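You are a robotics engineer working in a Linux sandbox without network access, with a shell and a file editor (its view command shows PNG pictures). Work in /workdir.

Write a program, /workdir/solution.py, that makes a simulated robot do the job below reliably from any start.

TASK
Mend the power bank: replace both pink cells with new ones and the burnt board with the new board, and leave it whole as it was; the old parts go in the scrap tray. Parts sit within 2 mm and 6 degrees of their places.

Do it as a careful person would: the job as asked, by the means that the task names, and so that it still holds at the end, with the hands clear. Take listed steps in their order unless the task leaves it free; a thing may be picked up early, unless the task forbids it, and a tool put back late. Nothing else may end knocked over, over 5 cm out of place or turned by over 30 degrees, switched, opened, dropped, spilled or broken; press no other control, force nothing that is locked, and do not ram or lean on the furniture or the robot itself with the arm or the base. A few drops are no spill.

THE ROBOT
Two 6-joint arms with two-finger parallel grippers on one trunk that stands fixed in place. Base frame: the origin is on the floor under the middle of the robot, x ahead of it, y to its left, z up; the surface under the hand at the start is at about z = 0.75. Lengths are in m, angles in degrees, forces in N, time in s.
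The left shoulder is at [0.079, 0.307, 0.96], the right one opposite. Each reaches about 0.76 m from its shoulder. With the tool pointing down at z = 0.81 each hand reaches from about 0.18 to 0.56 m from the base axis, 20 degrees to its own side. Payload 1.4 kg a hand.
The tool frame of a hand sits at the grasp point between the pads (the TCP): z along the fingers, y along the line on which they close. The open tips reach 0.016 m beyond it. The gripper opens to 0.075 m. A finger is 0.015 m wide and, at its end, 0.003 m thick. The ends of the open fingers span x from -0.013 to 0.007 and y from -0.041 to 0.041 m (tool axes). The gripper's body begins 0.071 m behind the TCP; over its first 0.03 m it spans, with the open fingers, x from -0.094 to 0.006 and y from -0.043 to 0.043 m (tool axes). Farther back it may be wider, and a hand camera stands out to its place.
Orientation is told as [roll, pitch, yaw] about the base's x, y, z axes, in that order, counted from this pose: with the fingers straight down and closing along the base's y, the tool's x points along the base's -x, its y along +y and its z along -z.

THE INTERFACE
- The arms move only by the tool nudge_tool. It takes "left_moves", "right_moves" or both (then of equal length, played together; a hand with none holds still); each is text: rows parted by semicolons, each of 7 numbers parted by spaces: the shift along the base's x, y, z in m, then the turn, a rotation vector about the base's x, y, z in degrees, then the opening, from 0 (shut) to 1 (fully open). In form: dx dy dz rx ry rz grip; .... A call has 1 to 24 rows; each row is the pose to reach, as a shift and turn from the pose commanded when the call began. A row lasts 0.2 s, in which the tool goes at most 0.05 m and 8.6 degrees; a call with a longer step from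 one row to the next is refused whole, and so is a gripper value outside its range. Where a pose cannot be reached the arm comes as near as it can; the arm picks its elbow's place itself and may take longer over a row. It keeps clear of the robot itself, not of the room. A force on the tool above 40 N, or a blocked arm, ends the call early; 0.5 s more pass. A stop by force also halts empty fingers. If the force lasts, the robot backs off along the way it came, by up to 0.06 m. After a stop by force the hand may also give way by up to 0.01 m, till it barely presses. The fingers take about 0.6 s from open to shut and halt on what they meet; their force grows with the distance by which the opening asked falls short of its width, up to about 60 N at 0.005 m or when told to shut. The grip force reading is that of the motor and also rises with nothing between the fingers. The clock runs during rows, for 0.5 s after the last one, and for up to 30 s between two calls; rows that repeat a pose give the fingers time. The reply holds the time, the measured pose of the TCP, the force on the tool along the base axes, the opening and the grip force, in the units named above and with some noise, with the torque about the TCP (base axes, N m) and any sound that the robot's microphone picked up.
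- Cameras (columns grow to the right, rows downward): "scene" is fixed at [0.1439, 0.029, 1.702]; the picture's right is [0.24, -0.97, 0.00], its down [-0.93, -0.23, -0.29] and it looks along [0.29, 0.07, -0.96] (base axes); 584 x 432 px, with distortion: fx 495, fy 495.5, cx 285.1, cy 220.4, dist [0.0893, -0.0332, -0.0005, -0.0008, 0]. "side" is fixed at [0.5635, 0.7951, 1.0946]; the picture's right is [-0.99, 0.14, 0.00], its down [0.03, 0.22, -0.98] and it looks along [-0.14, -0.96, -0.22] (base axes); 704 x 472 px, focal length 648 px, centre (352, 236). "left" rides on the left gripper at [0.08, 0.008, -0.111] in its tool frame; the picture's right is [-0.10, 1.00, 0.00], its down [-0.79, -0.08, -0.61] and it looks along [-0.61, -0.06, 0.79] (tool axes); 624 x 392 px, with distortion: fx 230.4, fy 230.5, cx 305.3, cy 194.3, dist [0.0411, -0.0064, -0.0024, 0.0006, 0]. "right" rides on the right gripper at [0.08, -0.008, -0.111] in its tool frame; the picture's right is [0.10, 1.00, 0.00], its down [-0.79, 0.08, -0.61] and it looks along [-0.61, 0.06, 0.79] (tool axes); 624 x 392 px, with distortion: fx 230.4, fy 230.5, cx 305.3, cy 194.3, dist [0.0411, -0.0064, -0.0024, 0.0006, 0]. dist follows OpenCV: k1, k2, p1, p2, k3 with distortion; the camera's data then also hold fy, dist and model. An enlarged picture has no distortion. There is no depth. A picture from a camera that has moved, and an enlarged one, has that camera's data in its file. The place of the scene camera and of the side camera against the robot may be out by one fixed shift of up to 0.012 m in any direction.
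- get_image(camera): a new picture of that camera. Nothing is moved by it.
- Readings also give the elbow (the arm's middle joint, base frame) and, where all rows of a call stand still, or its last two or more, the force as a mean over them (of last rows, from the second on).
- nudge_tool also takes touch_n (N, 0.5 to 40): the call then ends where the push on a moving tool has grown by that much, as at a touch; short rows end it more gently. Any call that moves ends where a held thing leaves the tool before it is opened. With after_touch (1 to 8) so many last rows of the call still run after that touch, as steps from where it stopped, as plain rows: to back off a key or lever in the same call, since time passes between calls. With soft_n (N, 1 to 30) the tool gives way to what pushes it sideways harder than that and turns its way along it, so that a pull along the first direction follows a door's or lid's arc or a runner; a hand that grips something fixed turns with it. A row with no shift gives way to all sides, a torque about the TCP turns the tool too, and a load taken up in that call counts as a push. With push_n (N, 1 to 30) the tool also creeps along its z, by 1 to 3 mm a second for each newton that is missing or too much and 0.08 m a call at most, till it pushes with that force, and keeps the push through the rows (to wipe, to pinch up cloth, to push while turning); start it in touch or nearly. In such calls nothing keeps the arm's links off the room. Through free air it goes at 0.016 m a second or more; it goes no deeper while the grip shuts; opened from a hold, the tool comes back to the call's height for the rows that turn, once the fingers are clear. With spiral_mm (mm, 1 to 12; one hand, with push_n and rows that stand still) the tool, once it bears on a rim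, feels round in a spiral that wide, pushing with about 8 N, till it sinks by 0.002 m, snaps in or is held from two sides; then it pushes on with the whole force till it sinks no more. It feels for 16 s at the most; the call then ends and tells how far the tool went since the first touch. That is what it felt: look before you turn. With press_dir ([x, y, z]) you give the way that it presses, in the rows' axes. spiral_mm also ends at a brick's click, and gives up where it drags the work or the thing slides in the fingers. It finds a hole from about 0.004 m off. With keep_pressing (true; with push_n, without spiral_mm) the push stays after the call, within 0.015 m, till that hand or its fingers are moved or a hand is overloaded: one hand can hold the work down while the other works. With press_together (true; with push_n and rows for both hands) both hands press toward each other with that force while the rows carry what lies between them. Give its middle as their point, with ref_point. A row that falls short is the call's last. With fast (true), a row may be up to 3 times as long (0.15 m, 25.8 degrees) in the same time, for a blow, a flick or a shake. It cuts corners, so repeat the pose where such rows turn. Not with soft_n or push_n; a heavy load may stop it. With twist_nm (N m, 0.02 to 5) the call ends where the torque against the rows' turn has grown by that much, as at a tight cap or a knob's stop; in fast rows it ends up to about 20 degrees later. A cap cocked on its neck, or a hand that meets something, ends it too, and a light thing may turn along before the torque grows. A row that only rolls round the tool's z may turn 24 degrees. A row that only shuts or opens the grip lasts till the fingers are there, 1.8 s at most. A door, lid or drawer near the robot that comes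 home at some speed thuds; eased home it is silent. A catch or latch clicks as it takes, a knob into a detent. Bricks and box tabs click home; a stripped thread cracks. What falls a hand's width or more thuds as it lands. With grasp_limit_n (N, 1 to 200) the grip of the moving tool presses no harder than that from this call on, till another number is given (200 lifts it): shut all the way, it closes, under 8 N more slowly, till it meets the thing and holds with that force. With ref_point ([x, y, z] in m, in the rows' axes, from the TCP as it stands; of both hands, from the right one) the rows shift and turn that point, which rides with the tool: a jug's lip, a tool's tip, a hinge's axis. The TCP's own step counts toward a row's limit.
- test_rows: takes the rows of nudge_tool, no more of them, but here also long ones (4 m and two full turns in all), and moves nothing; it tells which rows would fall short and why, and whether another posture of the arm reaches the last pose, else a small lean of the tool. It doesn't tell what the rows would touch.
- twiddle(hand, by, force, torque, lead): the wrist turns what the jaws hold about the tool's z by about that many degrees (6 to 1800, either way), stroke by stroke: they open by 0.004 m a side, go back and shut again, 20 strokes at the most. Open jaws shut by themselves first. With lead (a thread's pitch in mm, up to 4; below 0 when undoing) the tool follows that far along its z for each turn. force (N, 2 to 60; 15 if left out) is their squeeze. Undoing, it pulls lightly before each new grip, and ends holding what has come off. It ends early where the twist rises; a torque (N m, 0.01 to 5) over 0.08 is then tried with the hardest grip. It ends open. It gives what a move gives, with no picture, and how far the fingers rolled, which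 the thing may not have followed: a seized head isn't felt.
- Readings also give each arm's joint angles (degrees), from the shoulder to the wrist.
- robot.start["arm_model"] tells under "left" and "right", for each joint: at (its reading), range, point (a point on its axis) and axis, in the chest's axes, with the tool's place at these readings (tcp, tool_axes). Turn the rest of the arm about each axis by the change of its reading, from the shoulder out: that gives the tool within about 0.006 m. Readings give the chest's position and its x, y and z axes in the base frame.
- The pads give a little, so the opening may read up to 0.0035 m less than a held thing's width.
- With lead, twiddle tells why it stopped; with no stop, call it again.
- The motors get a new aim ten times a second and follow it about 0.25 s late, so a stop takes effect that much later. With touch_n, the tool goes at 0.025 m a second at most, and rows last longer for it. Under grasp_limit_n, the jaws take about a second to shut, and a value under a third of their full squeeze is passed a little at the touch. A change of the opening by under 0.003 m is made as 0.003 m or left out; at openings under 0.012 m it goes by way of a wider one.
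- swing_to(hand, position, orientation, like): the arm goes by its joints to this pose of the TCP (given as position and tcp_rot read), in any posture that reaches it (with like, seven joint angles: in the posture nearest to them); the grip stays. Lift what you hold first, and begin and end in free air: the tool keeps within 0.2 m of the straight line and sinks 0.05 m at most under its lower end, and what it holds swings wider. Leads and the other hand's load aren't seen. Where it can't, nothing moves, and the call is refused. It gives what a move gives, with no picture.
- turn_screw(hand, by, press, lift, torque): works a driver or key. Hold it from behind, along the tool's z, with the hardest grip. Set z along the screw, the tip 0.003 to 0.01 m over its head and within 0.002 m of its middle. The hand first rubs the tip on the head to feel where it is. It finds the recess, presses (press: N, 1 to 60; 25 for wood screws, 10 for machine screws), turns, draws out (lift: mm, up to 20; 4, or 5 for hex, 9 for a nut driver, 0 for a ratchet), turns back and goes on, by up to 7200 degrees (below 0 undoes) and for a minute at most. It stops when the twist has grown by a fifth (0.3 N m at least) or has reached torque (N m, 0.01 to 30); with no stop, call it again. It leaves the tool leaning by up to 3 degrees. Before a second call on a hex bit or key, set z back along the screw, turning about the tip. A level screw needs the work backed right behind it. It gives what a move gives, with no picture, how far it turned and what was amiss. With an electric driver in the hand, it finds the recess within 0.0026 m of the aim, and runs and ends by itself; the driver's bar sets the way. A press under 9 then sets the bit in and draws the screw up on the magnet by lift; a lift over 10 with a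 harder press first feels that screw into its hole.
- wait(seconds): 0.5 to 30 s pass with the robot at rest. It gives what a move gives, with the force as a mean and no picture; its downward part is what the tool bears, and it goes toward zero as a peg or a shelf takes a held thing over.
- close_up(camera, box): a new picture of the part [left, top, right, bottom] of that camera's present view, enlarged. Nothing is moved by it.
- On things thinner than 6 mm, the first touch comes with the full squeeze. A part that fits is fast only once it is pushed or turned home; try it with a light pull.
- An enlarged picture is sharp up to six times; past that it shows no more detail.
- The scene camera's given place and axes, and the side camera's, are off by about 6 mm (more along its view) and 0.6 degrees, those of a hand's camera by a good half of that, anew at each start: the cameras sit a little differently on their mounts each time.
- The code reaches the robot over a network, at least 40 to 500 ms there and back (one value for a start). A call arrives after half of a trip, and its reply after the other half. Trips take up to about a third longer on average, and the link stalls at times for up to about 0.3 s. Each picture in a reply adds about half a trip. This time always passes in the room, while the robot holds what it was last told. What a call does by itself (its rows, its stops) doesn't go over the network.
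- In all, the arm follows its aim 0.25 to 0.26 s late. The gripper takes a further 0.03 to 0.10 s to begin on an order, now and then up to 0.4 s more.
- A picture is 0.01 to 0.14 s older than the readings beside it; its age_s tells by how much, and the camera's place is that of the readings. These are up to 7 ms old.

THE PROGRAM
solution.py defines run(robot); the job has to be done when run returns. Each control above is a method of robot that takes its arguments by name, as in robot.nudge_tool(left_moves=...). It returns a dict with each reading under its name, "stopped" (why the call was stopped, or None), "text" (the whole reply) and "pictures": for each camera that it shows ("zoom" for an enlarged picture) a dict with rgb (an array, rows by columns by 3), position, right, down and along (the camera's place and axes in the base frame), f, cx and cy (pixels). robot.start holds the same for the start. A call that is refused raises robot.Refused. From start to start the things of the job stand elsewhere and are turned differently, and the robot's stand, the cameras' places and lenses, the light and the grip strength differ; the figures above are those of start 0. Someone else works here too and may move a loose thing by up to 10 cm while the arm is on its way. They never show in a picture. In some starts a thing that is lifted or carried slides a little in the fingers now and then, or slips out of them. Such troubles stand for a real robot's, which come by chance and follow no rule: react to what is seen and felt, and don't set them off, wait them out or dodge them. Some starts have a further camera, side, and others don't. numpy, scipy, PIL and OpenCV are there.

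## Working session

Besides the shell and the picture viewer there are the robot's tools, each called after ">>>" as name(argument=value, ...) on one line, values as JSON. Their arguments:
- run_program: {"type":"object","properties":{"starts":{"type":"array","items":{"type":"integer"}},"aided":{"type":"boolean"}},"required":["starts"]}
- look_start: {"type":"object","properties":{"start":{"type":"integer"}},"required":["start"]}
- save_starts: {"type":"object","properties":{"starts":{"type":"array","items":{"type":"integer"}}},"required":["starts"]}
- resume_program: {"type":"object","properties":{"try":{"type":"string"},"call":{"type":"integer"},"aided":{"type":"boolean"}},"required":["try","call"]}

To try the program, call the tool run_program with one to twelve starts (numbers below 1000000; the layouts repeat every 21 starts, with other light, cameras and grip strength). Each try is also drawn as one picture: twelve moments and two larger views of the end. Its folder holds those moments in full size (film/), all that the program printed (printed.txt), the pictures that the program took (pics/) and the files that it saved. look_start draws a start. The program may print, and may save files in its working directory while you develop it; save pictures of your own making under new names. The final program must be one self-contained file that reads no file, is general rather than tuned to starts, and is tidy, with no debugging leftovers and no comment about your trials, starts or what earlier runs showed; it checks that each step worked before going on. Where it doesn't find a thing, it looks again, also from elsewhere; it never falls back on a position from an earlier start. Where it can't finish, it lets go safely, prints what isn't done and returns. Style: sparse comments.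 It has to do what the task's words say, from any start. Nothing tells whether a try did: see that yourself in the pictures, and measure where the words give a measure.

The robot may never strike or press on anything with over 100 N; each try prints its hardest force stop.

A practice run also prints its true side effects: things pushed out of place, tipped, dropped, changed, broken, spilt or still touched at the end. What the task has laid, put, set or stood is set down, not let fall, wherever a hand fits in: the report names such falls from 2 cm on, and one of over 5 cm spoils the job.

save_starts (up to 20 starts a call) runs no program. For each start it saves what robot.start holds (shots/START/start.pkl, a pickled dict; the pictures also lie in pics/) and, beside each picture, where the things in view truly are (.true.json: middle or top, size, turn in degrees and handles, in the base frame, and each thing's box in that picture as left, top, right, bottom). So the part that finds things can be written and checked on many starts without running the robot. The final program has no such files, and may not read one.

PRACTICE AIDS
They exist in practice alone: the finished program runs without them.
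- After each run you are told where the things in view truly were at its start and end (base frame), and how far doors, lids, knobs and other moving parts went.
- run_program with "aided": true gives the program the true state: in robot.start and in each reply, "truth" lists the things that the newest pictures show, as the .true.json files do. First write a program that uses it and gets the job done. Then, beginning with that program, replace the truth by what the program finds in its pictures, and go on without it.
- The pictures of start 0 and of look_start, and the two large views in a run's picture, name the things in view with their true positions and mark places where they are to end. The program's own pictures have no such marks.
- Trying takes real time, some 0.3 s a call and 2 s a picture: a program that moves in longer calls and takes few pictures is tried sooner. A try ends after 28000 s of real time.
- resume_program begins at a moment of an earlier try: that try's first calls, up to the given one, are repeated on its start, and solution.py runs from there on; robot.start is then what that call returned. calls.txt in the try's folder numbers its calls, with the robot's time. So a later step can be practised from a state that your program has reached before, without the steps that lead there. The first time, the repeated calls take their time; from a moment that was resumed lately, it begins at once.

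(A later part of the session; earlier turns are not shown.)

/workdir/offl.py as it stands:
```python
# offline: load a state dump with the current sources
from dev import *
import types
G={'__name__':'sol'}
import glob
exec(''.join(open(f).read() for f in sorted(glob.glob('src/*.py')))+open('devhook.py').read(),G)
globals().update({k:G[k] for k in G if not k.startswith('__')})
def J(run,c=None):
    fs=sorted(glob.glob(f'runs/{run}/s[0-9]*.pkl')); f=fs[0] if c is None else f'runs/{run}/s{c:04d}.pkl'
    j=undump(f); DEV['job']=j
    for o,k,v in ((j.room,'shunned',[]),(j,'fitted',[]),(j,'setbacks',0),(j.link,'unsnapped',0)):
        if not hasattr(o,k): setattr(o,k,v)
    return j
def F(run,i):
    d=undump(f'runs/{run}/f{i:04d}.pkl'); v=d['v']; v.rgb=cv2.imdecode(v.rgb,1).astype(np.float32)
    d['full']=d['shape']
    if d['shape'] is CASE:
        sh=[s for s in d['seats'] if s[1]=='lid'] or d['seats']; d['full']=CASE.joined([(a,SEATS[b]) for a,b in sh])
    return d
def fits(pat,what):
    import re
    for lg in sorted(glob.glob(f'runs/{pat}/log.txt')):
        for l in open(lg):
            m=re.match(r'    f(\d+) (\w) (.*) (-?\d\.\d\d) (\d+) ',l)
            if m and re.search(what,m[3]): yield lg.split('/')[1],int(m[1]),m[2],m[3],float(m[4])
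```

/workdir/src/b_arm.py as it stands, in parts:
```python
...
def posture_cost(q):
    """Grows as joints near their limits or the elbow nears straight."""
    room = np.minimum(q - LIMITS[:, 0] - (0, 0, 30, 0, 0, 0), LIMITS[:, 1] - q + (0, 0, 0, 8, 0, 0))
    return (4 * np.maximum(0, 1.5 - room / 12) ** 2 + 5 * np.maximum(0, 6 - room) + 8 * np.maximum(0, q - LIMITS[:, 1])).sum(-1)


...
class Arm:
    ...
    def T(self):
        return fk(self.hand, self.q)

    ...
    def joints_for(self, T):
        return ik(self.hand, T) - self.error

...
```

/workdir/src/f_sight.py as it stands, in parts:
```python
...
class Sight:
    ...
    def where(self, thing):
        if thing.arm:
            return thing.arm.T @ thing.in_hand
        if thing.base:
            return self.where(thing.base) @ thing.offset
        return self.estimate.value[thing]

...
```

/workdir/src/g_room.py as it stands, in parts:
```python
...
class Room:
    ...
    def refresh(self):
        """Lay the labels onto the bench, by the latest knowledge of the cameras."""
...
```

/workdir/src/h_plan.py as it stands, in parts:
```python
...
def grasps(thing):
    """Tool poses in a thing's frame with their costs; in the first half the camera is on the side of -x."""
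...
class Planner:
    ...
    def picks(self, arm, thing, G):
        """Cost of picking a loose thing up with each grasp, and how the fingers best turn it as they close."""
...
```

```bash
cd /workdir; cat src/c_vision.py; cat sub.py
```

```text
# ---------------------------------------------------------------- fitting shapes to pictures

class View:
    """A picture and the pose of its camera (x right, y down, z along)."""

    def __init__(self, picture, camera=None):
        self.rgb = np.asarray(picture["rgb"]).astype(np.float32)
        self.camera = camera
        self.T = self.given = camera_pose(picture)
        self.f = np.array([picture["f"], picture.get("fy", picture["f"])], float)
        self.c = np.array([picture["cx"], picture["cy"]], float)
        self.dist = picture.get("dist")
        self.size = np.array(self.rgb.shape[1::-1])
        self.smooth = {}

    @property
    def eye(self):
        return self.T[:3, 3]

    def project(self, P):
        Q = (np.asarray(P, float) - self.eye) @ self.T[:3, :3]
        u = Q[..., :2] / np.maximum(Q[..., 2:], 1e-3)
        if self.dist is not None:
            k1, k2, p1, p2 = self.dist[:4]
            x, y = u[..., 0], u[..., 1]
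            r = x * x + y * y
            s = 1 + k1 * np.minimum(r, 3) + k2 * np.minimum(r, 3) ** 2
            u = np.stack([x * s + 2 * p1 * x * y + p2 * (r + 2 * x * x),
                          y * s + p1 * (r + 2 * y * y) + 2 * p2 * x * y], -1)
        return u * self.f + self.c

    def inside(self, u, margin=0):
        return np.all((u >= margin) & (u <= self.size - 1 - margin), axis=-1)

    def shows(self, P, margin=0):
        return self.inside(self.project(P), margin) & (unit(P - self.eye) @ self.T[:3, 2] > 0.4)

    def sample(self, u, blur=0.0):
        if blur not in self.smooth:
            self.smooth[blur] = cv2.GaussianBlur(self.rgb, (0, 0), blur) if blur else self.rgb
        grid = np.clip(u, -1, 4000).reshape(len(u), -1, 2).astype(np.float32)
        out = cv2.remap(self.smooth[blur], grid, None, cv2.INTER_LINEAR, borderMode=cv2.BORDER_REPLICATE)
        return out.reshape(u.shape[:-1] + (3,))


def camera_pose(picture):
    u, _, vt = np.linalg.svd(np.c_[picture["right"], picture["down"], picture["along"]])
    return pose(picture["position"], u @ vt)


WIDE, CLOSE = (3.5, 2.2, 1.4, 0.8, 0.6), (1.4, 0.9, 0.6)
LIGHT, DARK = (1 / 3,) * 3, (-1 / 3,) * 3


def edge(a, b, out, colour, step=2.0, weight=1.0):
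    """Rows of point, tangent, outward side, colour contrast and weight along a line given in mm."""
    a, b = np.array(a, float), np.array(b, float)
    length = norm(b - a)
    n = max(1, int(length / step))
    t = (np.arange(n)[:, None] + 0.5) / n
    t = 0.5 + (t - 0.5) * max(0.0, 1 - 1.0 / length)
    return np.c_[(a + t * (b - a)) * MM, np.tile(np.r_[unit(b - a), unit(out), colour, weight], (n, 1))]


class Facets:
    """The outline of a convex solid. A shaded one also shows creases, and no edge of a face seen edge-on."""

    def __init__(self, solid, colour, step=2.0, weight=1.0, shaded=False, skip=()):
        self.shaded, self.middle = shaded, solid.corners.mean(0)
        on = np.abs(solid.corners @ solid.planes[:, :3].T + solid.planes[:, 3]) < 0.01 * MM
        names = ["xXyYzZ"[2 * np.abs(n).argmax() + (n.sum() > 0)] if np.abs(n).max() > 0.99 else ""
                 for n in solid.planes[:, :3]]
        self.edges = []
        for pair in itertools.combinations(range(len(names)), 2):
            ends = solid.corners[on[:, pair].all(1)] / MM
            if len(ends) < 2 or any(set(word) <= {names[i] for i in pair} for word in skip):
                continue
            planes, along = solid.planes[list(pair)], unit(ends[-1] - ends[0])
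            depths = [np.linalg.norm(np.cross(solid.corners[on[:, i]] - ends[0] * MM, along), axis=1).max() for i in pair]
            line = ends[0], ends[-1], planes[:, :3].sum(0)
            self.edges.append((planes, np.array(depths), edge(*line, colour, step, weight),
                               edge(*line, LIGHT, step, -0.5 * weight)))

    def rows(self, eye, focal):
        scale = focal / np.square(eye - self.middle).sum()
        lines = []
        for planes, depths, outline, crease in self.edges:
            widths = (planes[:, :3] @ eye + planes[:, 3]) * depths * scale
            if self.shaded and any(1 < w < 4 for w in widths):
                continue
            if (widths[0] > 0) != (widths[1] > 0):
                lines.append(outline)
            elif self.shaded and widths.min() > 1:
                lines.append(crease)
        return lines


class Drum:
    """The outline of a cylinder along x; bands are (from, to, colour) in mm, rings (x, side, colour)."""

    def __init__(self, radius, bands, rings, centre=(0, 0)):
        self.radius, self.bands, self.rings, self.centre = radius, bands, rings, np.array([0.0, *centre])
        self.ends = {-1: bands[0][0], 1: bands[-1][1]}

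    def rows(self, eye, focal):
        e, r = eye / MM - self.centre, self.radius
        towards, half = math.atan2(e[2], e[1]), math.acos(min(1.0, r / math.hypot(e[1], e[2])))
        lines = []
        for a in (towards - half, towards + half):
            out = np.array([0, math.cos(a), math.sin(a)])
            for start, end, colour in self.bands:
                lines.append(edge(self.centre + r * out + (start, 0, 0), self.centre + r * out + (end, 0, 0),
                                  out, colour))
        for x, side, colour in self.rings:
            facing = x == self.ends[side] and side * (e[0] - x) > 0
            a = towards + (math.pi + np.linspace(-1, 1, 16) * (math.pi - half) * 0.9 if facing
                           else np.linspace(-1, 1, 14) * half * 0.85)
            out = np.c_[0 * a, np.cos(a), np.sin(a)]
            lines.append(np.c_[(self.centre + r * out + (x, 0, 0)) * MM, np.cross((1, 0, 0), out),
                               out * facing + (side, 0, 0), np.tile(np.r_[colour, 1.5], (len(a), 1))])
        return lines


class Marks:
    """Lines that stay where they are from any side; with facing, they count only when seen from that side."""

    def __init__(self, *lines, facing=None):
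        self.lines, self.facing = list(lines), facing

    def rows(self, eye, focal):
        if self.facing is not None and unit(eye - self.lines[0][0, :3]) @ self.facing < 0.25:
            return []
        return self.lines


def patch(points, colour, step=2.0, weight=1.0, facing=None):
    """The border of a flat convex mark, from its corners in mm."""
    P = np.array(points, float)
    lines = []
    for a, b in zip(P, np.roll(P, -1, 0)):
        out, along = a - P.mean(0), unit(b - a)
        lines.append(edge(a, b, out - (out @ along) * along, colour, step, weight))
    return Marks(*lines, facing=facing)


def oblong(x, y, z):
    return [(x[0], y[0], z), (x[1], y[0], z), (x[1], y[1], z), (x[0], y[1], z)]


class Placed:
    """A shape as a part of a larger one."""

    def __init__(self, shape, T):
        self.shape, self.T = shape, T

    def rows(self, eye, focal):
        rows = self.shape.rows(apply(inv(self.T), eye), focal).copy()
        rows[:, :9] = (rows[:, :9].reshape(-1, 3, 3) @ self.T[:3, :3].T).reshape(-1, 9)
        rows[:, :3] += self.T[:3, 3]
        return [rows]


class Shape:
    """Outlines to fit, solids that hide, and paint: (hue, x span, y span) in mm as seen from above."""

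    def __init__(self, parts, solids, paint=(), bulk=None):
        self.parts, self.solids, self.paint = parts, solids, list(paint)
        self.corners = np.vstack([solid.corners for solid in solids])
        self.low, self.high = self.corners.min(0), self.corners.max(0)
        self.bulk = [(solid.corners.min(0), solid.corners.max(0)) for solid in bulk] if bulk else [(self.low, self.high)]

    def rows(self, eye, focal):
        return np.vstack([np.zeros((0, 13))] + [r for part in self.parts for r in part.rows(eye, focal)])

    def outline(self, view, T, hidden_by=()):
        eye = apply(inv(T), view.eye)
        rows = self.rows(eye, view.f[0])
        keep = np.ones(len(rows), bool)
        for solid in self.solids:
            keep &= ~solid.hides(eye, rows[:, :3] + 0.3 * MM * rows[:, 6:9], 0.8 * MM)
        P = apply(T, rows[:, :3])
        for solid in hidden_by:
            keep &= ~solid.hides(view.eye, P)
        return rows[keep & view.inside(view.project(P), 4)]

    def at(self, T, grow=0.0):
        return [solid.at(T, grow) for solid in self.solids]

    def joined(self, others):
        """This shape with others, given as (shape, pose), fixed to it."""
        return Shape(self.parts + [Placed(*other) for other in others],
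                     self.solids + [solid for shape, T in others for solid in shape.at(T)],
                     self.paint + [(hue, np.add(x, T[0, 3] / MM), np.add(y, T[1, 3] / MM))
                                   for shape, T in others for hue, x, y in shape.paint])


def edge_normals(view, T, rows):
    P = apply(T, rows[:, :3])
    u = view.project(P)
    along = unit(view.project(P + 1e-4 * rows[:, 3:6] @ T[:3, :3].T) - u)
    n = np.c_[-along[:, 1], along[:, 0]]
    out = view.project(P + 1e-4 * rows[:, 6:9] @ T[:3, :3].T) - u
    return u, along, n * np.where((n * out).sum(1) < 0, -1, 1)[:, None]


def pixel_motion(view, T, rows):
    """How each point moves in the picture for a small shift and turn of the shape."""
    P = apply(T, rows[:, :3])
    u = view.project(P)
    D = np.stack([(view.project(P + 1e-5 * e) - u) / 1e-5 for e in np.eye(3)], -1)
    return np.concatenate([D, np.cross((P - T[:3, 3])[:, None], D)], -1)


def contrast(inner, outer, rows):
    """Relative step in the wanted colour from outside to inside; weight below 0 takes either sign."""
    shape = (len(rows),) + (1,) * (inner.ndim - 2)
    step = ((inner - outer) * rows[:, 9:12].reshape(shape + (3,))).sum(-1)
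    step = np.where(rows[:, 12].reshape(shape) < 0, np.abs(step), step)
    return step, step / ((inner + outer).mean(-1) / 2 + 25)


def search(view, shape, T, hidden_by, reach, swing, count):
    """The few level shifts and turns of the shape at which its outline matches best."""
    rows = shape.outline(view, T, hidden_by)
    if len(rows) < 8:
        return [T]
    rows = rows[np.linspace(0, len(rows) - 1, min(len(rows), 170)).astype(int)]
    centre = apply(T, rows[:, :3]).mean(0)
    u, _, n = edge_normals(view, T, rows)
    J = pixel_motion(view, T, rows)
    pivot = lever(T[:3, 3] - centre)
    scale = view.f[0] / norm(centre - view.eye)
    step = max(1.2 / scale, 0.45 * MM, reach / 10)
    arm = max(np.linalg.norm(apply(T, rows[:, :3]) - centre, axis=1).max(), 0.01)
    shifts = np.arange(-round(reach / step), round(reach / step) + 1) * step
    half = min(9, round(swing * DEG * arm / step / 1.3))
    turns = np.linspace(-swing, swing, 2 * half + 1) * DEG if half else np.zeros(1)
    grid = np.array([(x, y, 0, 0, 0, a) for x in shifts for y in shifts for a in turns]) @ pivot.T
    at = u[:, None] + (J @ grid.T).transpose(0, 2, 1)
    width = round(max(1.2, 0.7 * step * scale), 1)
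    _, c = contrast(view.sample(at - width * n[:, None], width * 0.7),
                    view.sample(at + width * n[:, None], width * 0.7), rows)
    score = (np.abs(rows[:, 12]) @ (c / (np.abs(c) + 0.25))).reshape(len(shifts), len(shifts), -1)
    peaks = np.flatnonzero(score == ndimage.maximum_filter(score, 3))
    return [nudged(T, grid[i]) for i in peaks[np.argsort(-score.ravel()[peaks])[:count]]]


def find_edges(view, T, rows, reach):
    """For each outline point: its normal, the pixel where the edge is, and how clear it is."""
    u, along, n = edge_normals(view, T, rows)
    s = np.arange(-reach - 2, reach + 2.1, 0.5)
    t = np.linspace(-2, 2, 5)
    at = u[:, None, None] + s[None, :, None, None] * n[:, None, None] + t[None, None, :, None] * along[:, None, None]
    profile = view.sample(at, 0.7).mean(2)
    step, c = contrast(profile[:, :-4], profile[:, 4:], rows)
    s = s[2:-2]
    peak = np.zeros_like(step, bool)
    peak[:, 1:-1] = (step[:, 1:-1] >= step[:, :-2]) & (step[:, 1:-1] > step[:, 2:]) & (step[:, 1:-1] > 0)
    merit = np.where(peak, np.sqrt(np.abs(c)) * np.exp(-0.5 * (s / reach) ** 2), 0)
    k = np.clip(merit.argmax(1), 1, len(s) - 2)
    i = np.arange(len(rows))
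    a, b, d = step[i, k - 1], step[i, k], step[i, k + 1]
    offset = s[k] + 0.5 * np.clip((a - d) / np.minimum(2 * (a - 2 * b + d), -1e-6), -0.5, 0.5)
    clear = np.where(merit[i, k] > 0, np.clip((c[i, k] - 0.025) / 0.12, 0, 1), 0)
    return n, u + offset[:, None] * n, clear


class Fit:
    def __init__(self, T, info=None, share=0.0, count=0, merit=-1.0):
        self.T, self.share, self.count, self.merit = T, share, count, merit
        self.info = np.zeros((6, 6)) if info is None else info


def spread(shift, height, tilt, yaw):
    """Information matrix of a pose known within these mm and degrees."""
    return np.diag(sigmas(shift, height, tilt, yaw) ** -2)


def refine(view, shape, T, anchor, prior, hidden_by, rounds):
    """Draw the outline onto the nearest edges, looking for them within so many mm in each round."""
    scale = view.f[0] * MM / norm(T[:3, 3] - view.eye)
    for i, reach in enumerate(rounds):
        if i < 2:
            rows = shape.outline(view, T, hidden_by)
        if len(rows) < 8:
            return Fit(T)
        width = max(2.5, round(reach * scale))
        n, found, clear = find_edges(view, T, rows, width)
        J = np.einsum("ni,nij->nj", n, pixel_motion(view, T, rows))
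        weight = np.abs(rows[:, 12])
        miss = (n * (found - view.project(apply(T, rows[:, :3])))).sum(1)
        step, pull = np.zeros(6), prior @ gap(anchor, T)
        for tolerance in width * np.array([0.9, 0.6, 0.45, 0.4]):
            w = clear * weight / (0.8 + 0.1 * width) ** 2 / (1 + ((miss - J @ step) / tolerance) ** 2) ** 2
            info = (J * w[:, None]).T @ J
            step = np.linalg.solve(info + prior, J.T @ (w * miss) + pull)
        T, miss = nudged(T, step), np.abs(miss - J @ step) / max(1.3, 0.4 * scale)
    good = (miss < 1) & (clear > 0.3)
    merit = (weight * clear / (1 + miss ** 4)).sum() / (weight.sum() + 10)
    return Fit(T, info, float(weight[good].sum() / weight.sum()), int(good.sum()), float(merit))


def fit(view, shape, T, prior, hidden_by=(), reach=3 * MM, swing=3.0, depth=0.0):
    """The pose near T at which a shape best matches the edges in the picture."""
    def best(start, reach, swing, rounds):
        starts = search(view, shape, start, hidden_by, reach, swing, 4)
        return max((refine(view, shape, S, T, prior, hidden_by, rounds) for S in starts), key=lambda f: f.merit)

    if reach <= 4 * MM:
        return best(T, reach, swing, CLOSE)
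    nearer = unit(view.eye - T[:3, 3]) * depth
    rough = max((best(shifted(T, k * nearer), reach, swing, WIDE) for k in ((0, 1, -1) if depth else (0,))),
                key=lambda f: f.merit)
    return max(rough, best(rough.T, 3 * MM, min(swing, 3.0), CLOSE), key=lambda f: f.merit)
def sub(f,a,b,n=1):
    f='/workdir/'+('' if '.' in f else 'src/')+(f if '.' in f else {'a':'a_geom','b':'b_arm','c':'c_vision','d':'d_shapes','e':'e_colour','f':'f_sight','g':'g_room','h':'h_plan','i':'i_job'}[f]+'.py')
    s=open(f).read(); assert s.count(a)>=1,(f,a); open(f,'w').write(s.replace(a,b,n))
```

```bash
cd /workdir; cat src/b_arm.py; sed -n 1,152p src/a_geom.py
```

```text
# ---------------------------------------------------------------- the arms

DOWN = np.diag([-1.0, 1.0, -1.0, 1.0])
WRIST = np.array([-0.044, 0.0, -0.1663])
UPPER, FORE, NECK, BEND = 0.264, 0.2522, 0.074, 13.77
LIMITS = np.array([[-148, 173], [-88, 118], [2, 175], [-88, 88], [2, 178], [-118, 118]], float)
STIFFNESS = np.array([80, 80, 80, 10, 10, 10.0]) * DEG
FRICTION = np.array([0.14, 0.30, 0.15, 0.13, 0.22, 0.2])
OPEN, TIP, MOST_OVERSHOOT = 75.0, 16.0, 0.12
PARK = np.array([-12.0, -20, 88, 84, 90, 0])


def root(hand):
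    return np.array([0.06, 0.3 * SIDE[hand], 0.96])


def ik(hand, T):
    """Joint angles for tool poses; out of reach, the arm comes out straight."""
    side = SIDE[hand]
    x, y, z = np.moveaxis(T[..., :3, 3] + T[..., :3, :3] @ WRIST - root(hand), -1, 0)
    heading = np.arctan2(y, x) / DEG
    M = turn(2, -heading) @ T @ DOWN
    pitch, roll = np.arctan2(M[..., 0, 2], M[..., 2, 2]), np.arctan2(M[..., 1, 0], M[..., 1, 1])
    lean = -np.arcsin(np.clip(M[..., 1, 2], -1, 1))
    r, z = np.hypot(x, y) - 0.02 + NECK * np.sin(pitch), z + NECK * np.cos(pitch)
    d = np.hypot(r, z)
    e = np.arccos(np.clip((d * d - UPPER ** 2 - FORE ** 2) / (2 * UPPER * FORE), -1, 1))
    shoulder = 90 - (np.arctan2(z, r) + np.arctan2(FORE * np.sin(e), UPPER + FORE * np.cos(e))) / DEG
    elbow = BEND + e / DEG
    return np.stack([-side * heading, shoulder, elbow, 180 + pitch / DEG - shoulder - elbow,
                     90 + side * lean / DEG, side * roll / DEG], -1)


def links(hand, q):
    """Tool pose, the joints' places and the joints' axes."""
    side = SIDE[hand]
    q = np.moveaxis(np.asarray(q, float), -1, 0)
    A = turn(2, -side * q[0])
    ahead, across, up = (A[..., :3, i] for i in range(3))
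    pitch = q[1] + q[2] + q[3]
    places = [root(hand) + 0 * up]
    for length, rise in ((0.02, 0 * pitch), (UPPER, 90 - q[1]), (FORE, 90 + BEND - q[1] - q[2]), (NECK, 90 - pitch)):
        places.append(places[-1] + length * (ahead * np.cos(rise * DEG)[..., None] + up * np.sin(rise * DEG)[..., None]))
    B = A @ turn(1, pitch - 180)
    T = B @ turn(0, side * (q[4] - 90)) @ turn(2, side * q[5]) @ DOWN
    T[..., :3, 3] = places[-1] - T[..., :3, :3] @ WRIST
    axes = [-side * up, across, across, across, side * B[..., :3, 0], -side * T[..., :3, 2]]
    return T, np.stack(places + places[-1:], -2), np.stack(axes, -2)


def fk(hand, q):
    return links(hand, q)[0]


def jacobian(hand, q):
    T, places, axes = links(hand, q)
    return np.vstack([np.cross(axes, T[:3, 3] - places).T, axes.T])


def bend(hand, q, force):
    """How far the soft joints must be aimed beyond q for the tool to press with a force."""
    T, places, axes = links(hand, q)
    return np.cross(axes, T[..., None, :3, 3] - places) @ force / STIFFNESS


def overshoot(hand, q, aim):
    return np.linalg.norm(fk(hand, aim)[..., :3, 3] - fk(hand, q)[..., :3, 3], axis=-1)


def posture_cost(q):
    """Grows as joints near their limits or the elbow nears straight."""
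    room = np.minimum(q - LIMITS[:, 0] - (0, 0, 30, 0, 0, 0), LIMITS[:, 1] - q + (0, 0, 0, 8, 0, 0))
    return (4 * np.maximum(0, 1.5 - room / 12) ** 2 + 5 * np.maximum(0, 6 - room) + 8 * np.maximum(0, q - LIMITS[:, 1])).sum(-1)


def between(A, B, t):
    return nudged(A, t * gap(B, A))


class Estimate:
    """One Kalman filter for the arms' errors, the cameras' mounts and the places of things."""

    def __init__(self):
        self.P = np.zeros((0, 0))
        self.value, self.slot = {}, {}

    def set(self, key, value, sigma):
        if key not in self.slot:
            self.slot[key] = slice(len(self.P), len(self.P) + 6)
            self.P = np.pad(self.P, (0, 6))
        self.value[key] = value
        self.fade(key, np.zeros(6), sigma)

    def fade(self, key, keep, sigma):
        s = self.slot[key]
        self.P[s] *= keep[:, None]
        self.P[:, s] *= keep
        self.P[s, s] += np.diag(np.square(sigma))

    def matrix(self, parts):
        H = np.zeros((6, len(self.P)))
        for key, block in parts.items():
            H[:, self.slot[key]] = block
        return H

    def doubt(self, parts):
        H = self.matrix(parts)
        return H @ self.P @ H.T

    def update(self, parts, miss, noise):
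        H = self.matrix(parts)
        K = self.P @ H.T @ np.linalg.inv(H @ self.P @ H.T + noise)
        step = K @ miss
        keep = np.eye(len(self.P)) - K @ H
        self.P = keep @ self.P @ keep.T + K @ noise @ K.T
        for key, s in self.slot.items():
            v = self.value[key]
            self.value[key] = nudged(v, step[s]) if v.ndim == 2 else v + step[s]


def sigmas(shift, height, tilt, yaw):
    return np.array([shift * MM, shift * MM, height * MM, tilt * DEG, tilt * DEG, yaw * DEG])


def lever(r):
    """Takes a small motion to the same motion about a point r further on."""
    A = np.eye(6)
    A[:3, 3:] = np.cross(r, np.eye(3))
    return A


class Link:
    """The robot, its latest readings, and how many more catches were heard to open than to close."""

    def __init__(self, robot):
        self.robot = robot
        self.now = dict(robot.start)
        self.unsnapped = 0

    def call(self, name, **arguments):
        try:
            reply = getattr(self.robot, name)(**arguments)
        except self.robot.Refused as refusal:
            raise Trouble("%s was refused: %s" % (name, refusal))
        self.now.update(reply)
        heard = " ".join(line for line in reply.get("text", "").splitlines() if line.startswith("heard"))
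        self.unsnapped += heard.count("pop") - heard.count("snap")
        return reply


class Arm:
    ZERO = np.array([1.2, 1.2, 1.2, 2.5, 1.5, 2.0])
    PLAY = np.array([0.14, 0.08, 0.08, 0.12, 0.12, 0.12])
    PLAY_SPAN = np.array([0.3, 4, 4, 4, 2, 2])

    def __init__(self, link, estimate, hand):
        self.link, self.estimate, self.hand = link, estimate, hand
        self.opening, self.load = OPEN, None
        self.aim, self.lag, self.adrift = self.joints, np.zeros(6), True
        estimate.set((hand, "zero"), np.zeros(6), self.ZERO)
        estimate.set((hand, "play"), np.zeros(6), self.PLAY)
        estimate.set((hand, "mount"), np.eye(4), sigmas(4, 4, 0.4, 0.4))

    @property
    def reading(self):
        now = self.link.now
        R = Rotation.from_euler("xyz", now[self.hand + "_tcp_rot"], degrees=True).as_matrix()
        return pose(now[self.hand + "_position"], R) @ DOWN

    @property
    def joints(self):
        return ik(self.hand, self.reading)

    @property
    def error(self):
        return self.estimate.value[self.hand, "zero"] + self.estimate.value[self.hand, "play"]

    @property
    def q(self):
        return self.joints + self.error

    @property
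    def T(self):
        return fk(self.hand, self.q)

    @property
    def mount(self):
        return self.estimate.value[self.hand, "mount"]

    @property
    def width(self):
        return self.link.now[self.hand + "_gripper_width"] / MM

    @property
    def force(self):
        """The force that the soft joints put on what the tool touches."""
        J = jacobian(self.hand, self.joints)[:3]
        torque = (self.aim - self.joints) * STIFFNESS
        w = 1 / (FRICTION * STIFFNESS)
        return np.linalg.lstsq((J * w).T, torque * w, rcond=None)[0]

    def joints_for(self, T):
        return ik(self.hand, T) - self.error

    def above(self, T, height):
        """The pose so many mm over T, drawn towards the shoulder if the arm would be too straight."""
        T = shifted(T, UP * height * MM)
        back = unit((root(self.hand) - T[:3, 3]) * (1, 1, 0))
        for _ in range(int((height - 4) / 4)):
            if self.joints_for(T)[2] < 39:
                T = shifted(T, back * MM)
        return T

    def rest(self):
        self.link.call("wait", seconds=0.5)

    def settle(self):
        """Make the commanded pose known again by aiming at the pose that is read."""
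        now = self.link.now
        self.aim, self.adrift = self.joints, True
        with contextlib.suppress(Trouble):
            self.link.call("swing_to", hand=self.hand, position=list(now[self.hand + "_position"]),
                           orientation=list(now[self.hand + "_tcp_rot"]), like=list(now[self.hand + "_joint angles"]))
            self.adrift = False

    def play(self, aims):
        """Run through joint aims, one row each."""
        before, stopped = self.joints, None
        for i in range(0, len(aims), 18):
            start = fk(self.hand, self.aim)
            rows = [np.r_[gap(fk(self.hand, q), start) / np.repeat([1, DEG], 3), self.opening / OPEN]
                    for q in aims[i:i + 18]]
            text = "; ".join(" ".join("%.6f" % v for v in row) for row in rows)
            reply = self.link.call("nudge_tool", **{self.hand + "_moves": text})
            self.aim = aims[i:i + 18][-1]
            stopped = reply["stopped"] or ("out of reach" if "out of reach" in reply["text"] else None)
            if stopped:
                self.settle()
                break
        keep = np.exp(-np.abs(self.joints - before) / self.PLAY_SPAN)
        self.estimate.value[self.hand, "play"] *= keep
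        self.estimate.fade((self.hand, "play"), keep, self.PLAY * np.sqrt(1 - keep ** 2))
        if self.load and self.opening == 0 and self.width < self.load.width - 5:
            raise Trouble("the %s slipped from the fingers" % self.load.name)
        if stopped:
            raise Trouble("the %s arm was stopped: %s" % (self.hand, stopped))

    def glide(self, corners, step=0.03, least=3):
        """Move the aim through joint-space corners, easing in and out."""
        knots = [self.aim]
        for corner in corners:
            knots += list(np.linspace(knots[-1], np.clip(corner, *LIMITS.T), 9)[1:])
        poses = [fk(self.hand, q) for q in knots]
        moves = np.array([gap(b, a) for a, b in zip(poses, poses[1:])])
        turns = np.maximum(np.linalg.norm(moves[:, 3:], axis=1) / DEG, np.abs(np.diff(knots, axis=0)).max(1))
        rows = np.maximum(np.linalg.norm(moves[:, :3], axis=1) / step, turns / min(6.5, step / 0.0035))
        way = np.r_[0, np.cumsum(rows + 1e-9)]
        count = max(least, math.ceil(way[-1]) + 2)
        speed = np.minimum(np.minimum(np.arange(1, count + 1), np.arange(count, 0, -1)), 3)
        stops = np.cumsum(speed) / speed.sum() * way[-1]
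        self.play(list(np.array([np.interp(stops, way, column) for column in np.array(knots).T]).T))

    def move(self, T, step=0.012):
        """Take the tool along a straight line to T, leading the joints by their friction."""
        start = self.T
        if posture_cost(self.joints_for(T)) > 70:
            raise Trouble("a pose is out of reach")
        count = 1 + int(norm(gap(T, start)[:3]) / 0.01)
        path = [self.joints_for(between(start, T, (i + 1) / count)) for i in range(count)]
        self.lag = np.clip((path[-1] - self.joints) / 0.5, -1, 1) * FRICTION
        self.glide([q + self.lag for q in path], step)

    def creep(self, T, gain=0.6):
        """A short step to T that makes up for how the joints have been trailing their aim."""
        self.lag += gain * (self.aim - self.joints - self.lag)
        self.glide([self.joints_for(T) + self.lag], 0.004, 2)

    def press(self, newtons):
        """Bear down on what the tool touches."""
        q = self.joints
        lead = bend(self.hand, q, -newtons * UP)
        self.glide([q + lead * min(1, MOST_OVERSHOOT / overshoot(self.hand, q, q + lead))], 0.012)

    def relax(self):
        self.press(2)
        self.glide([self.joints], 0.02)

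    def grip(self, opening):
        self.opening = min(OPEN, max(0.0, opening))
        self.play([self.aim] * 3)
"""Mend the power bank: open it, swap both cells and the board, and close it again."""
import contextlib
import copy
import functools
import itertools
import math

import cv2
import numpy as np
from scipy import ndimage
from scipy.spatial import ConvexHull
from scipy.spatial.transform import Rotation

MM = 1e-3
DEG = math.pi / 180
HANDS = ("left", "right")
SIDE = {"left": 1, "right": -1}
UP = np.array([0.0, 0.0, 1.0])


class Trouble(Exception):
    """A step did not work out."""


class Missing(Trouble):
    """A thing is not where it was thought to be."""

    def __init__(self, thing):
        super().__init__("the %s is not to be seen" % thing.name)
        thing.lost = True


# ---------------------------------------------------------------- poses

def rot(vector):
    return cv2.Rodrigues(np.asarray(vector, float).reshape(3, 1))[0]


def rotvec(R):
    return Rotation.from_matrix(R[:3, :3]).as_rotvec()


def pose(p=(0, 0, 0), R=None):
    T = np.eye(4)
    T[:3, 3] = p
    if R is not None:
        T[:3, :3] = R[:3, :3]
    return T


def turn(axis, degrees):
    a = np.multiply(degrees, DEG)
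    i, j = (axis + 1) % 3, (axis + 2) % 3
    T = np.broadcast_to(np.eye(4), a.shape + (4, 4)).copy()
    T[..., i, i] = T[..., j, j] = np.cos(a)
    T[..., i, j], T[..., j, i] = -np.sin(a), np.sin(a)
    return T


def flat(x, y, z, yaw):
    x, y, z, yaw = np.broadcast_arrays(x, y, z, yaw)
    return shifted(turn(2, yaw), np.stack([x, y, z], -1))


def inv(T):
    return pose(-T[:3, :3].T @ T[:3, 3], T[:3, :3].T)


def apply(T, P):
    """Points moved by a pose, or by each of many poses."""
    return np.asarray(P, float) @ np.swapaxes(T[..., :3, :3], -1, -2) + (T[:3, 3] if T.ndim == 2 else T[..., None, :3, 3])


def shifted(T, d):
    T = T.copy()
    T[..., :3, 3] += d
    return T


def nudged(T, step):
    return pose(T[:3, 3] + step[:3], rot(step[3:]) @ T[:3, :3])


def gap(A, B):
    """Shift and turn, in outer axes, that take B to A."""
    return np.r_[A[:3, 3] - B[:3, 3], rotvec(A[:3, :3] @ B[:3, :3].T)]


def yaw_of(T):
    return math.atan2(T[1, 0], T[0, 0]) / DEG


def tilt_of(T):
    return math.acos(min(1.0, max(-1.0, T[2, 2]))) / DEG


def wrap(degrees):
    return (degrees + 180) % 360 - 180


def norm(v):
    return float(np.linalg.norm(v))


def unit(v):
    v = np.asarray(v, float)
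    return v / np.maximum(np.linalg.norm(v, axis=-1, keepdims=True), 1e-12)


def ramp(value, low, high):
    return np.clip((value - low) / (high - low), 0, 1)


class Solid:
    """A convex body, as corners and half-spaces."""

    def __init__(self, corners, planes=None):
        self.corners = np.asarray(corners, float)
        if planes is None:
            planes = np.unique(ConvexHull(self.corners).equations.round(6), axis=0)
        self.planes = planes

    def at(self, T, grow=0.0):
        n = self.planes[:, :3] @ T[:3, :3].T
        return Solid(apply(T, self.corners), np.c_[n, self.planes[:, 3] - n @ T[:3, 3] - grow])

    def distance(self, P):
        return (P @ self.planes[:, :3].T + self.planes[:, 3]).max(axis=-1)

    def hides(self, eye, P, slack=0.4 * MM):
        ray = P - eye
        start = self.planes[:, :3] @ eye + self.planes[:, 3]
        rate = ray @ self.planes[:, :3].T
        rate[np.abs(rate) < 1e-12] = 1e-12
        t = -start / rate
        enter = np.where(rate < 0, t, 0).max(axis=1)
        leave = np.where(rate > 0, t, 1).min(axis=1)
        return (np.minimum(leave, 1) - enter) * np.linalg.norm(ray, axis=1) > slack


def block(x, y, z):
    """A box from its spans in mm."""
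    return Solid(np.array(list(itertools.product(x, y, z))) * MM)


def prism(profile, y):
    return Solid(np.array([(x, side, z) for x, z in profile for side in y]) * MM)


def rod(x, radius):
    a = np.arange(12) * math.pi / 6
    return Solid(np.array([(e, radius * math.cos(t), radius * math.sin(t)) for e in x for t in a]) * MM)
```

```bash
cd /workdir; ls runs/047_start89 | grep -v "^f[0-9]" | tr '\n' ' '; grep -v "^    f[0-9]\|^    wait" runs/047_start89/log.txt | tail -48 | cut -c1-150; cat t12.py; cat t4.py | head -30
```

```text
calls.txt film film.png log.txt pics printed.txt s0030.pkl s0050.pkl s0063.pkl s0103.pkl s0119.pkl s0165.pkl s0181.pkl s0222.pkl s0237.pkl s0262.pkl s0275.pkl s0296.pkl s0326.pkl s0362.pkl s0379.pkl s0404.pkl s0419.pkl s0442.pkl s0472.pkl s0511.pkl s0529.pkl s0547.pkl s0563.pkl s0584.pkl s0616.pkl s0635.pkl s0662.pkl s0667.pkl s0669.pkl solution.py   grip 52 -> 52.2
   TRUE [-1.  0.  0.] yaw 0 tilt 0
INSPECT_TRAY c610
  way right cost 0.0 top 428
  booked pink cell True [ 17. -14. 16.] err None
  booked pink cell True [-19. -22. 17.] err None
PICK_UP c616 cell clip [right cost 0.0 A tilt -18 roll 0/0 last [ 432. -129.] 97]
  way right cost 0.0 top 373
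  down [-0.2 0.2 0. 0. 0.2 -0. ] q [ 29. 25. 124. 13. 95. 11.] F [ 0.8 0.1 -2.6]
  grip 0 -> 50.2
PUT_IN c635 cell clip clip
  way right cost 0.0 top 77
  down [ 0.2 -0.2 0.8 -0.2 -0.1 -0.1] q [ 24. 39. 96. 40. 74. -76.] F [ 0.2 0.2 -1.9]
  press 6 [ 0.3 -0.3 0.8 -0.2 -0.1 -0.1] -> [-0. 0.2 0.1 0. -0.1 -0. ] over 19
  press 12 [-0. 0.2 0.1 0. -0.1 -0. ] -> [ 0.3 1. -0.6 0.2 0.1 0. ] over 38
  >> c655 nudge_tool  heard: snap
  press 18 [ 0.3 1. -0.6 0.2 0.1 0. ] -> [ 0.6 1.6 -2.4 0.5 0.1 0.1] over 57
  grip 60 -> 60.0
   TRUE [0. 0. 0.] yaw 1 tilt 0
PICK_UP c662 lid [right cost 0.4 A tilt -18 roll 0/0 last [ 434. -142.] 97]
  way right cost 0.0 top 120
  !! c667 the lid is not to be seen
RECOVER c667
FIND c667 lid
  !! c669 no hand can take the lid where it has to go
RECOVER c669
  !! c669 no hand can take the lid where it has to go
RECOVER c669
  !! c669 no hand can take the lid where it has to go
RECOVER c669
  !! c669 no hand can take the lid where it has to go
RECOVER c669
  !! c669 no hand can take the lid where it has to go
RECOVER c669
  !! c669 no hand can take the lid where it has to go
RECOVER c669
  way right cost 0.0 top 393
AT lid  [ 590. -150. 749.] -74 err [ 2.4 -6.4] -1
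AT cell clip clip [ 432. -128. 760.] 97 err [-1.2 -1.2] -2
AT pink cell  [375. 84. 766.] 115 err [ 4.5 -2.4] -1
AT pink cell  [405. 106. 767.] 115 err [ 4.8 -3.2] -1
AT burnt board  [419. 49. 756.] -50 err [2.2 2.1] -1
AT power bank  [ 432. -128. 750.] 97 err [-1.2 -1.2] -1
AT scrap tray  [397. 78. 750.] -155
AT new cell left cell [ 416. -130. 763.] 97 err [-1.1 0.1] -1
AT new cell right cell [ 448. -126. 763.] 97 err [-1.3 -1.1] -1
AT new board board [ 438. -178. 759.] 97 err [-2.1 -0.2] 0
BOTTLE [ 364. -324. 750.]
from offl import *
j=J('042_start38',332); j.room.refresh(); p=j.planner
th=j.new['right cell']; Gr,lk=grasps(th)
for arm in j.arms:
    c,r=p.picks(arm,th,Gr); print(arm.hand,c[:10],c[10:]); print([ (round(np.degrees(np.arctan2(x[2,1],x[2,2]))),round(yaw_of(x))) for x in r[:10]])
t=time.time(); leg=p.leg(th,(j.sight.where(j.case)@SEATS['right cell'])[None],np.zeros(1),True); print(say(leg),time.time()-t)
T=j.sight.where(th)@leg.roll@leg.grasp; print(leg.arm.joints_for(T),posture_cost(leg.arm.joints_for(T)))
# without the lid
j.lid.lost=True
for arm in j.arms:
    c,r=p.picks(arm,th,Gr); print(arm.hand,c[:10],c[10:]); print([ (round(np.degrees(np.arctan2(x[2,1],x[2,2]))),round(yaw_of(x))) for x in r[:10]])
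from dev import *
def truth(s):
    out=[]
    for f in glob.glob(f'shots/{s}/pics/*.true.json'):
        d=json.load(open(f)); d=d if isinstance(d,list) else d['things']
        for t in d:
            k=(t['name'],tuple(t.get('centre',t.get('top',()))))
            if k not in [(o['name'],tuple(o.get('centre',o.get('top',())))) for o in out]: out.append(t)
    return out
if __name__=='__main__':
    ims=[]; names=set()
    for s in range(20):
        T=truth(s)
        im=np.full((400,480,3),255,np.uint8)
        px=lambda x,y:(int(240-y*450),int(390-x*450))
        for sg in (1,-1):
            cv2.circle(im,px(.06,.3*sg),int(.52*450),(200,200,200),1); cv2.circle(im,px(.06,.3*sg),8,(0,0,0),-1)
        for t in T:
            names.add(t['name'])
            if 'centre' not in t or 'size' not in t: continue
            col={'power bank case':(0,0,0),'red scrap tray':(0,0,255),'new green cell':(0,160,0),'new board':(255,0,0),'large water bottle':(255,0,255),'white spares tray':(150,150,150)}.get(t['name'],(0,180,220))
            if t['name'] in('white power bank lid','burnt board'): continue
            c,sn=np.cos(np.radians(t['yaw'])),np.sin(np.radians(t['yaw'])); a,b=t['size'][0]/2,t['size'][1]/2
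            P=[px(t['centre'][0]+c*u-sn*v,t['centre'][1]+sn*u+c*v) for u,v in((a,b),(-a,b),(-a,-b),(a,-b))]
            cv2.polylines(im,[np.array(P)],True,col,1); cv2.line(im,P[0],P[3],col,3)
        ims.append(im)
        g=lambda n:[(t['centre'][0],t['centre'][1],t['yaw']) for t in T if t['name']==n]
        print(s,'case',g('power bank case'),'board',g('new board'),'cells',g('new green cell'),'scrap',g('red scrap tray'),'bottle',[x[:2] for x in g('large water bottle')])
    print(names)
    mont(ims,5,'v/a.png',[str(i) for i in range(20)])
```

```bash
cd /workdir; cat > t13.py <<'E'
from offl import *
j=J('047_start89',669); j.room.refresh(); p=j.planner
th=j.lid; Gr,lk=grasps(th); T=j.sight.where(th)
for arm in j.arms:
    c,r=p.picks(arm,th,Gr); print(arm.hand,c[:10],c[10:])
    print(' posture',posture_cost(arm.joints_for(T@Gr)))
    print(arm.joints_for(T@Gr)[[0,2,5,10,12,15]])
E
python3 t13.py; cp runs/047_start89/film.png v/a.png
```

```text
left [160.7 160.7 160.7 160.7 160.7 160.7 160.7 161.2 180.5 285.3] [1277.3 1180.4 1087.   996.9  910.3  794.7  670.3  603.3  584.4  579.9]
 posture [ 160.7  160.7  160.7  160.7  160.7  160.7  160.7  161.2  180.5  285.3 1277.3 1180.4 1087.   996.9  910.3  794.7  670.3  603.3  584.4  579.9]
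[[ 34.4  88.4  13.3  41.8  62.3 -28.4]
 [ 36.   86.5  13.3  52.5  68.2 -30.6]
 [ 38.7  85.3  13.3  68.   78.3 -31.9]
 [ 43.3  89.2  13.3 120.2 108.7 159. ]
 [ 42.2  87.5  13.3 111.9 105.3 154.9]
 [ 40.   85.7  13.3  97.9  97.9 149.3]]
right [183.3 168.1 166.5 166.  165.7 165.4 165.2 165.1 165.2 165.6] [202.7 178.7 167.1 166.4 166.  165.5 165.3 165.1 165.2 165.4]
 posture [183.3 168.1 166.5 166.  165.7 165.4 165.2 165.1 165.2 165.6 202.7 178.7 167.1 166.4 166.  165.5 165.3 165.1 165.2 165.4]
[[  26.    87.    12.8   89.9  134.7  101.6]
 [  23.    85.4   12.8   86.7  125.2   96.2]
 [  17.4   84.1   12.8   83.9  108.5   89.3]
 [   5.9   87.1   12.8   91.2   46.5 -106.5]
 [   8.9   85.5   12.8   87.7   55.9 -101. ]
 [  14.4   84.1   12.8   84.3   72.5  -93.8]]
```

View /workdir/v/a.png

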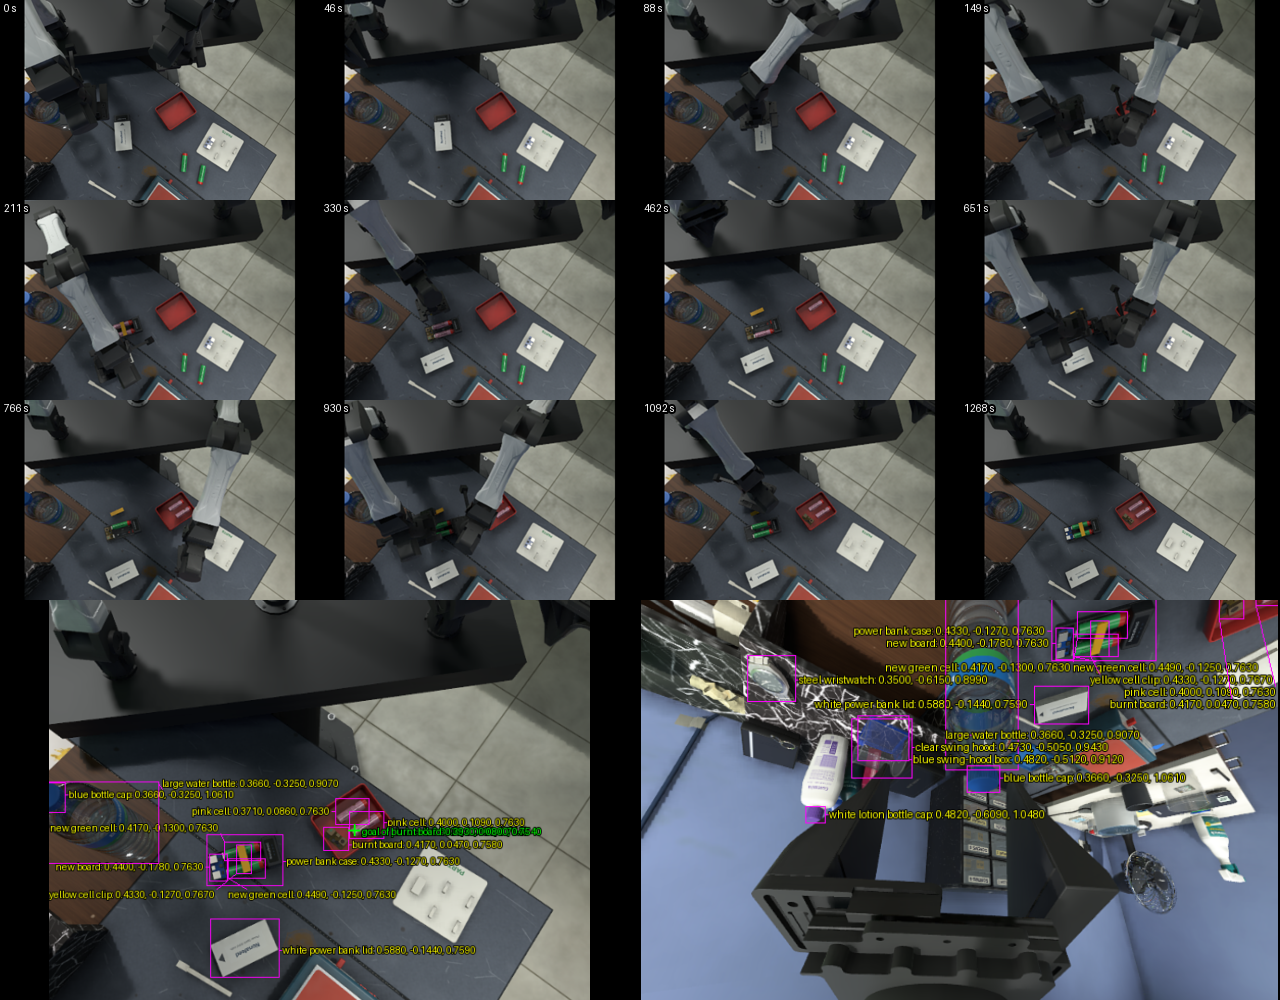

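```bash
cd /workdir; ls runs/047_start78 | grep "^s0" | tr '\n' ' '; grep -v "^    wait" runs/047_start78/log.txt | grep -n "" | sed -n '/PICK_UP c4[0-9][0-9] new cell/,/PUT_IN/p' | cut -c1-150 | head -70; grep -n "SET_DOWN" runs/047_start89/log.txt runs/047_start78/log.txt
```

```text
s0031.pkl s0053.pkl s0066.pkl s0110.pkl s0125.pkl s0165.pkl s0178.pkl s0215.pkl s0230.pkl s0232.pkl s0254.pkl s0286.pkl s0326.pkl s0341.pkl s0358.pkl s0386.pkl s0423.pkl s0441.pkl s0458.pkl s0490.pkl s0493.pkl s0559.pkl s0621.pkl s0687.pkl s0755.pkl s0823.pkl runs/047_start89/log.txt:43:SET_DOWN c50 power bank [ 430. -125.] 100 
runs/047_start89/log.txt:69:SET_DOWN c103 lid [ 540. -160.] -75 
runs/047_start89/log.txt:98:SET_DOWN c165 cell clip [ 360. -140.] 15 
runs/047_start89/log.txt:125:SET_DOWN c222 pink cell [371.  82.] 116 scrap tray
runs/047_start89/log.txt:148:SET_DOWN c262 new cell [ 300. -140.] -60 
runs/047_start89/log.txt:207:SET_DOWN c362 pink cell [396. 109.] 115 scrap tray
runs/047_start89/log.txt:232:SET_DOWN c404 new cell [500. -40.] 105 
runs/047_start89/log.txt:299:SET_DOWN c511 burnt board [414.  55.] -50 scrap tray
runs/047_start89/log.txt:325:SET_DOWN c547 new board [ 300. -160.] 60 
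runs/047_start78/log.txt:43:SET_DOWN c53 power bank [355.  25.] -90 
runs/047_start78/log.txt:73:SET_DOWN c110 lid [400. 320.] 0 
runs/047_start78/log.txt:101:SET_DOWN c165 cell clip [440.  40.] -30 
runs/047_start78/log.txt:126:SET_DOWN c215 pink cell [ 336. -112.] -90 scrap tray
runs/047_start78/log.txt:203:SET_DOWN c326 pink cell [ 385. -119.] -89 scrap tray
runs/047_start78/log.txt:269:SET_DOWN c423 burnt board [ 362. -120.] 0 scrap tray
```

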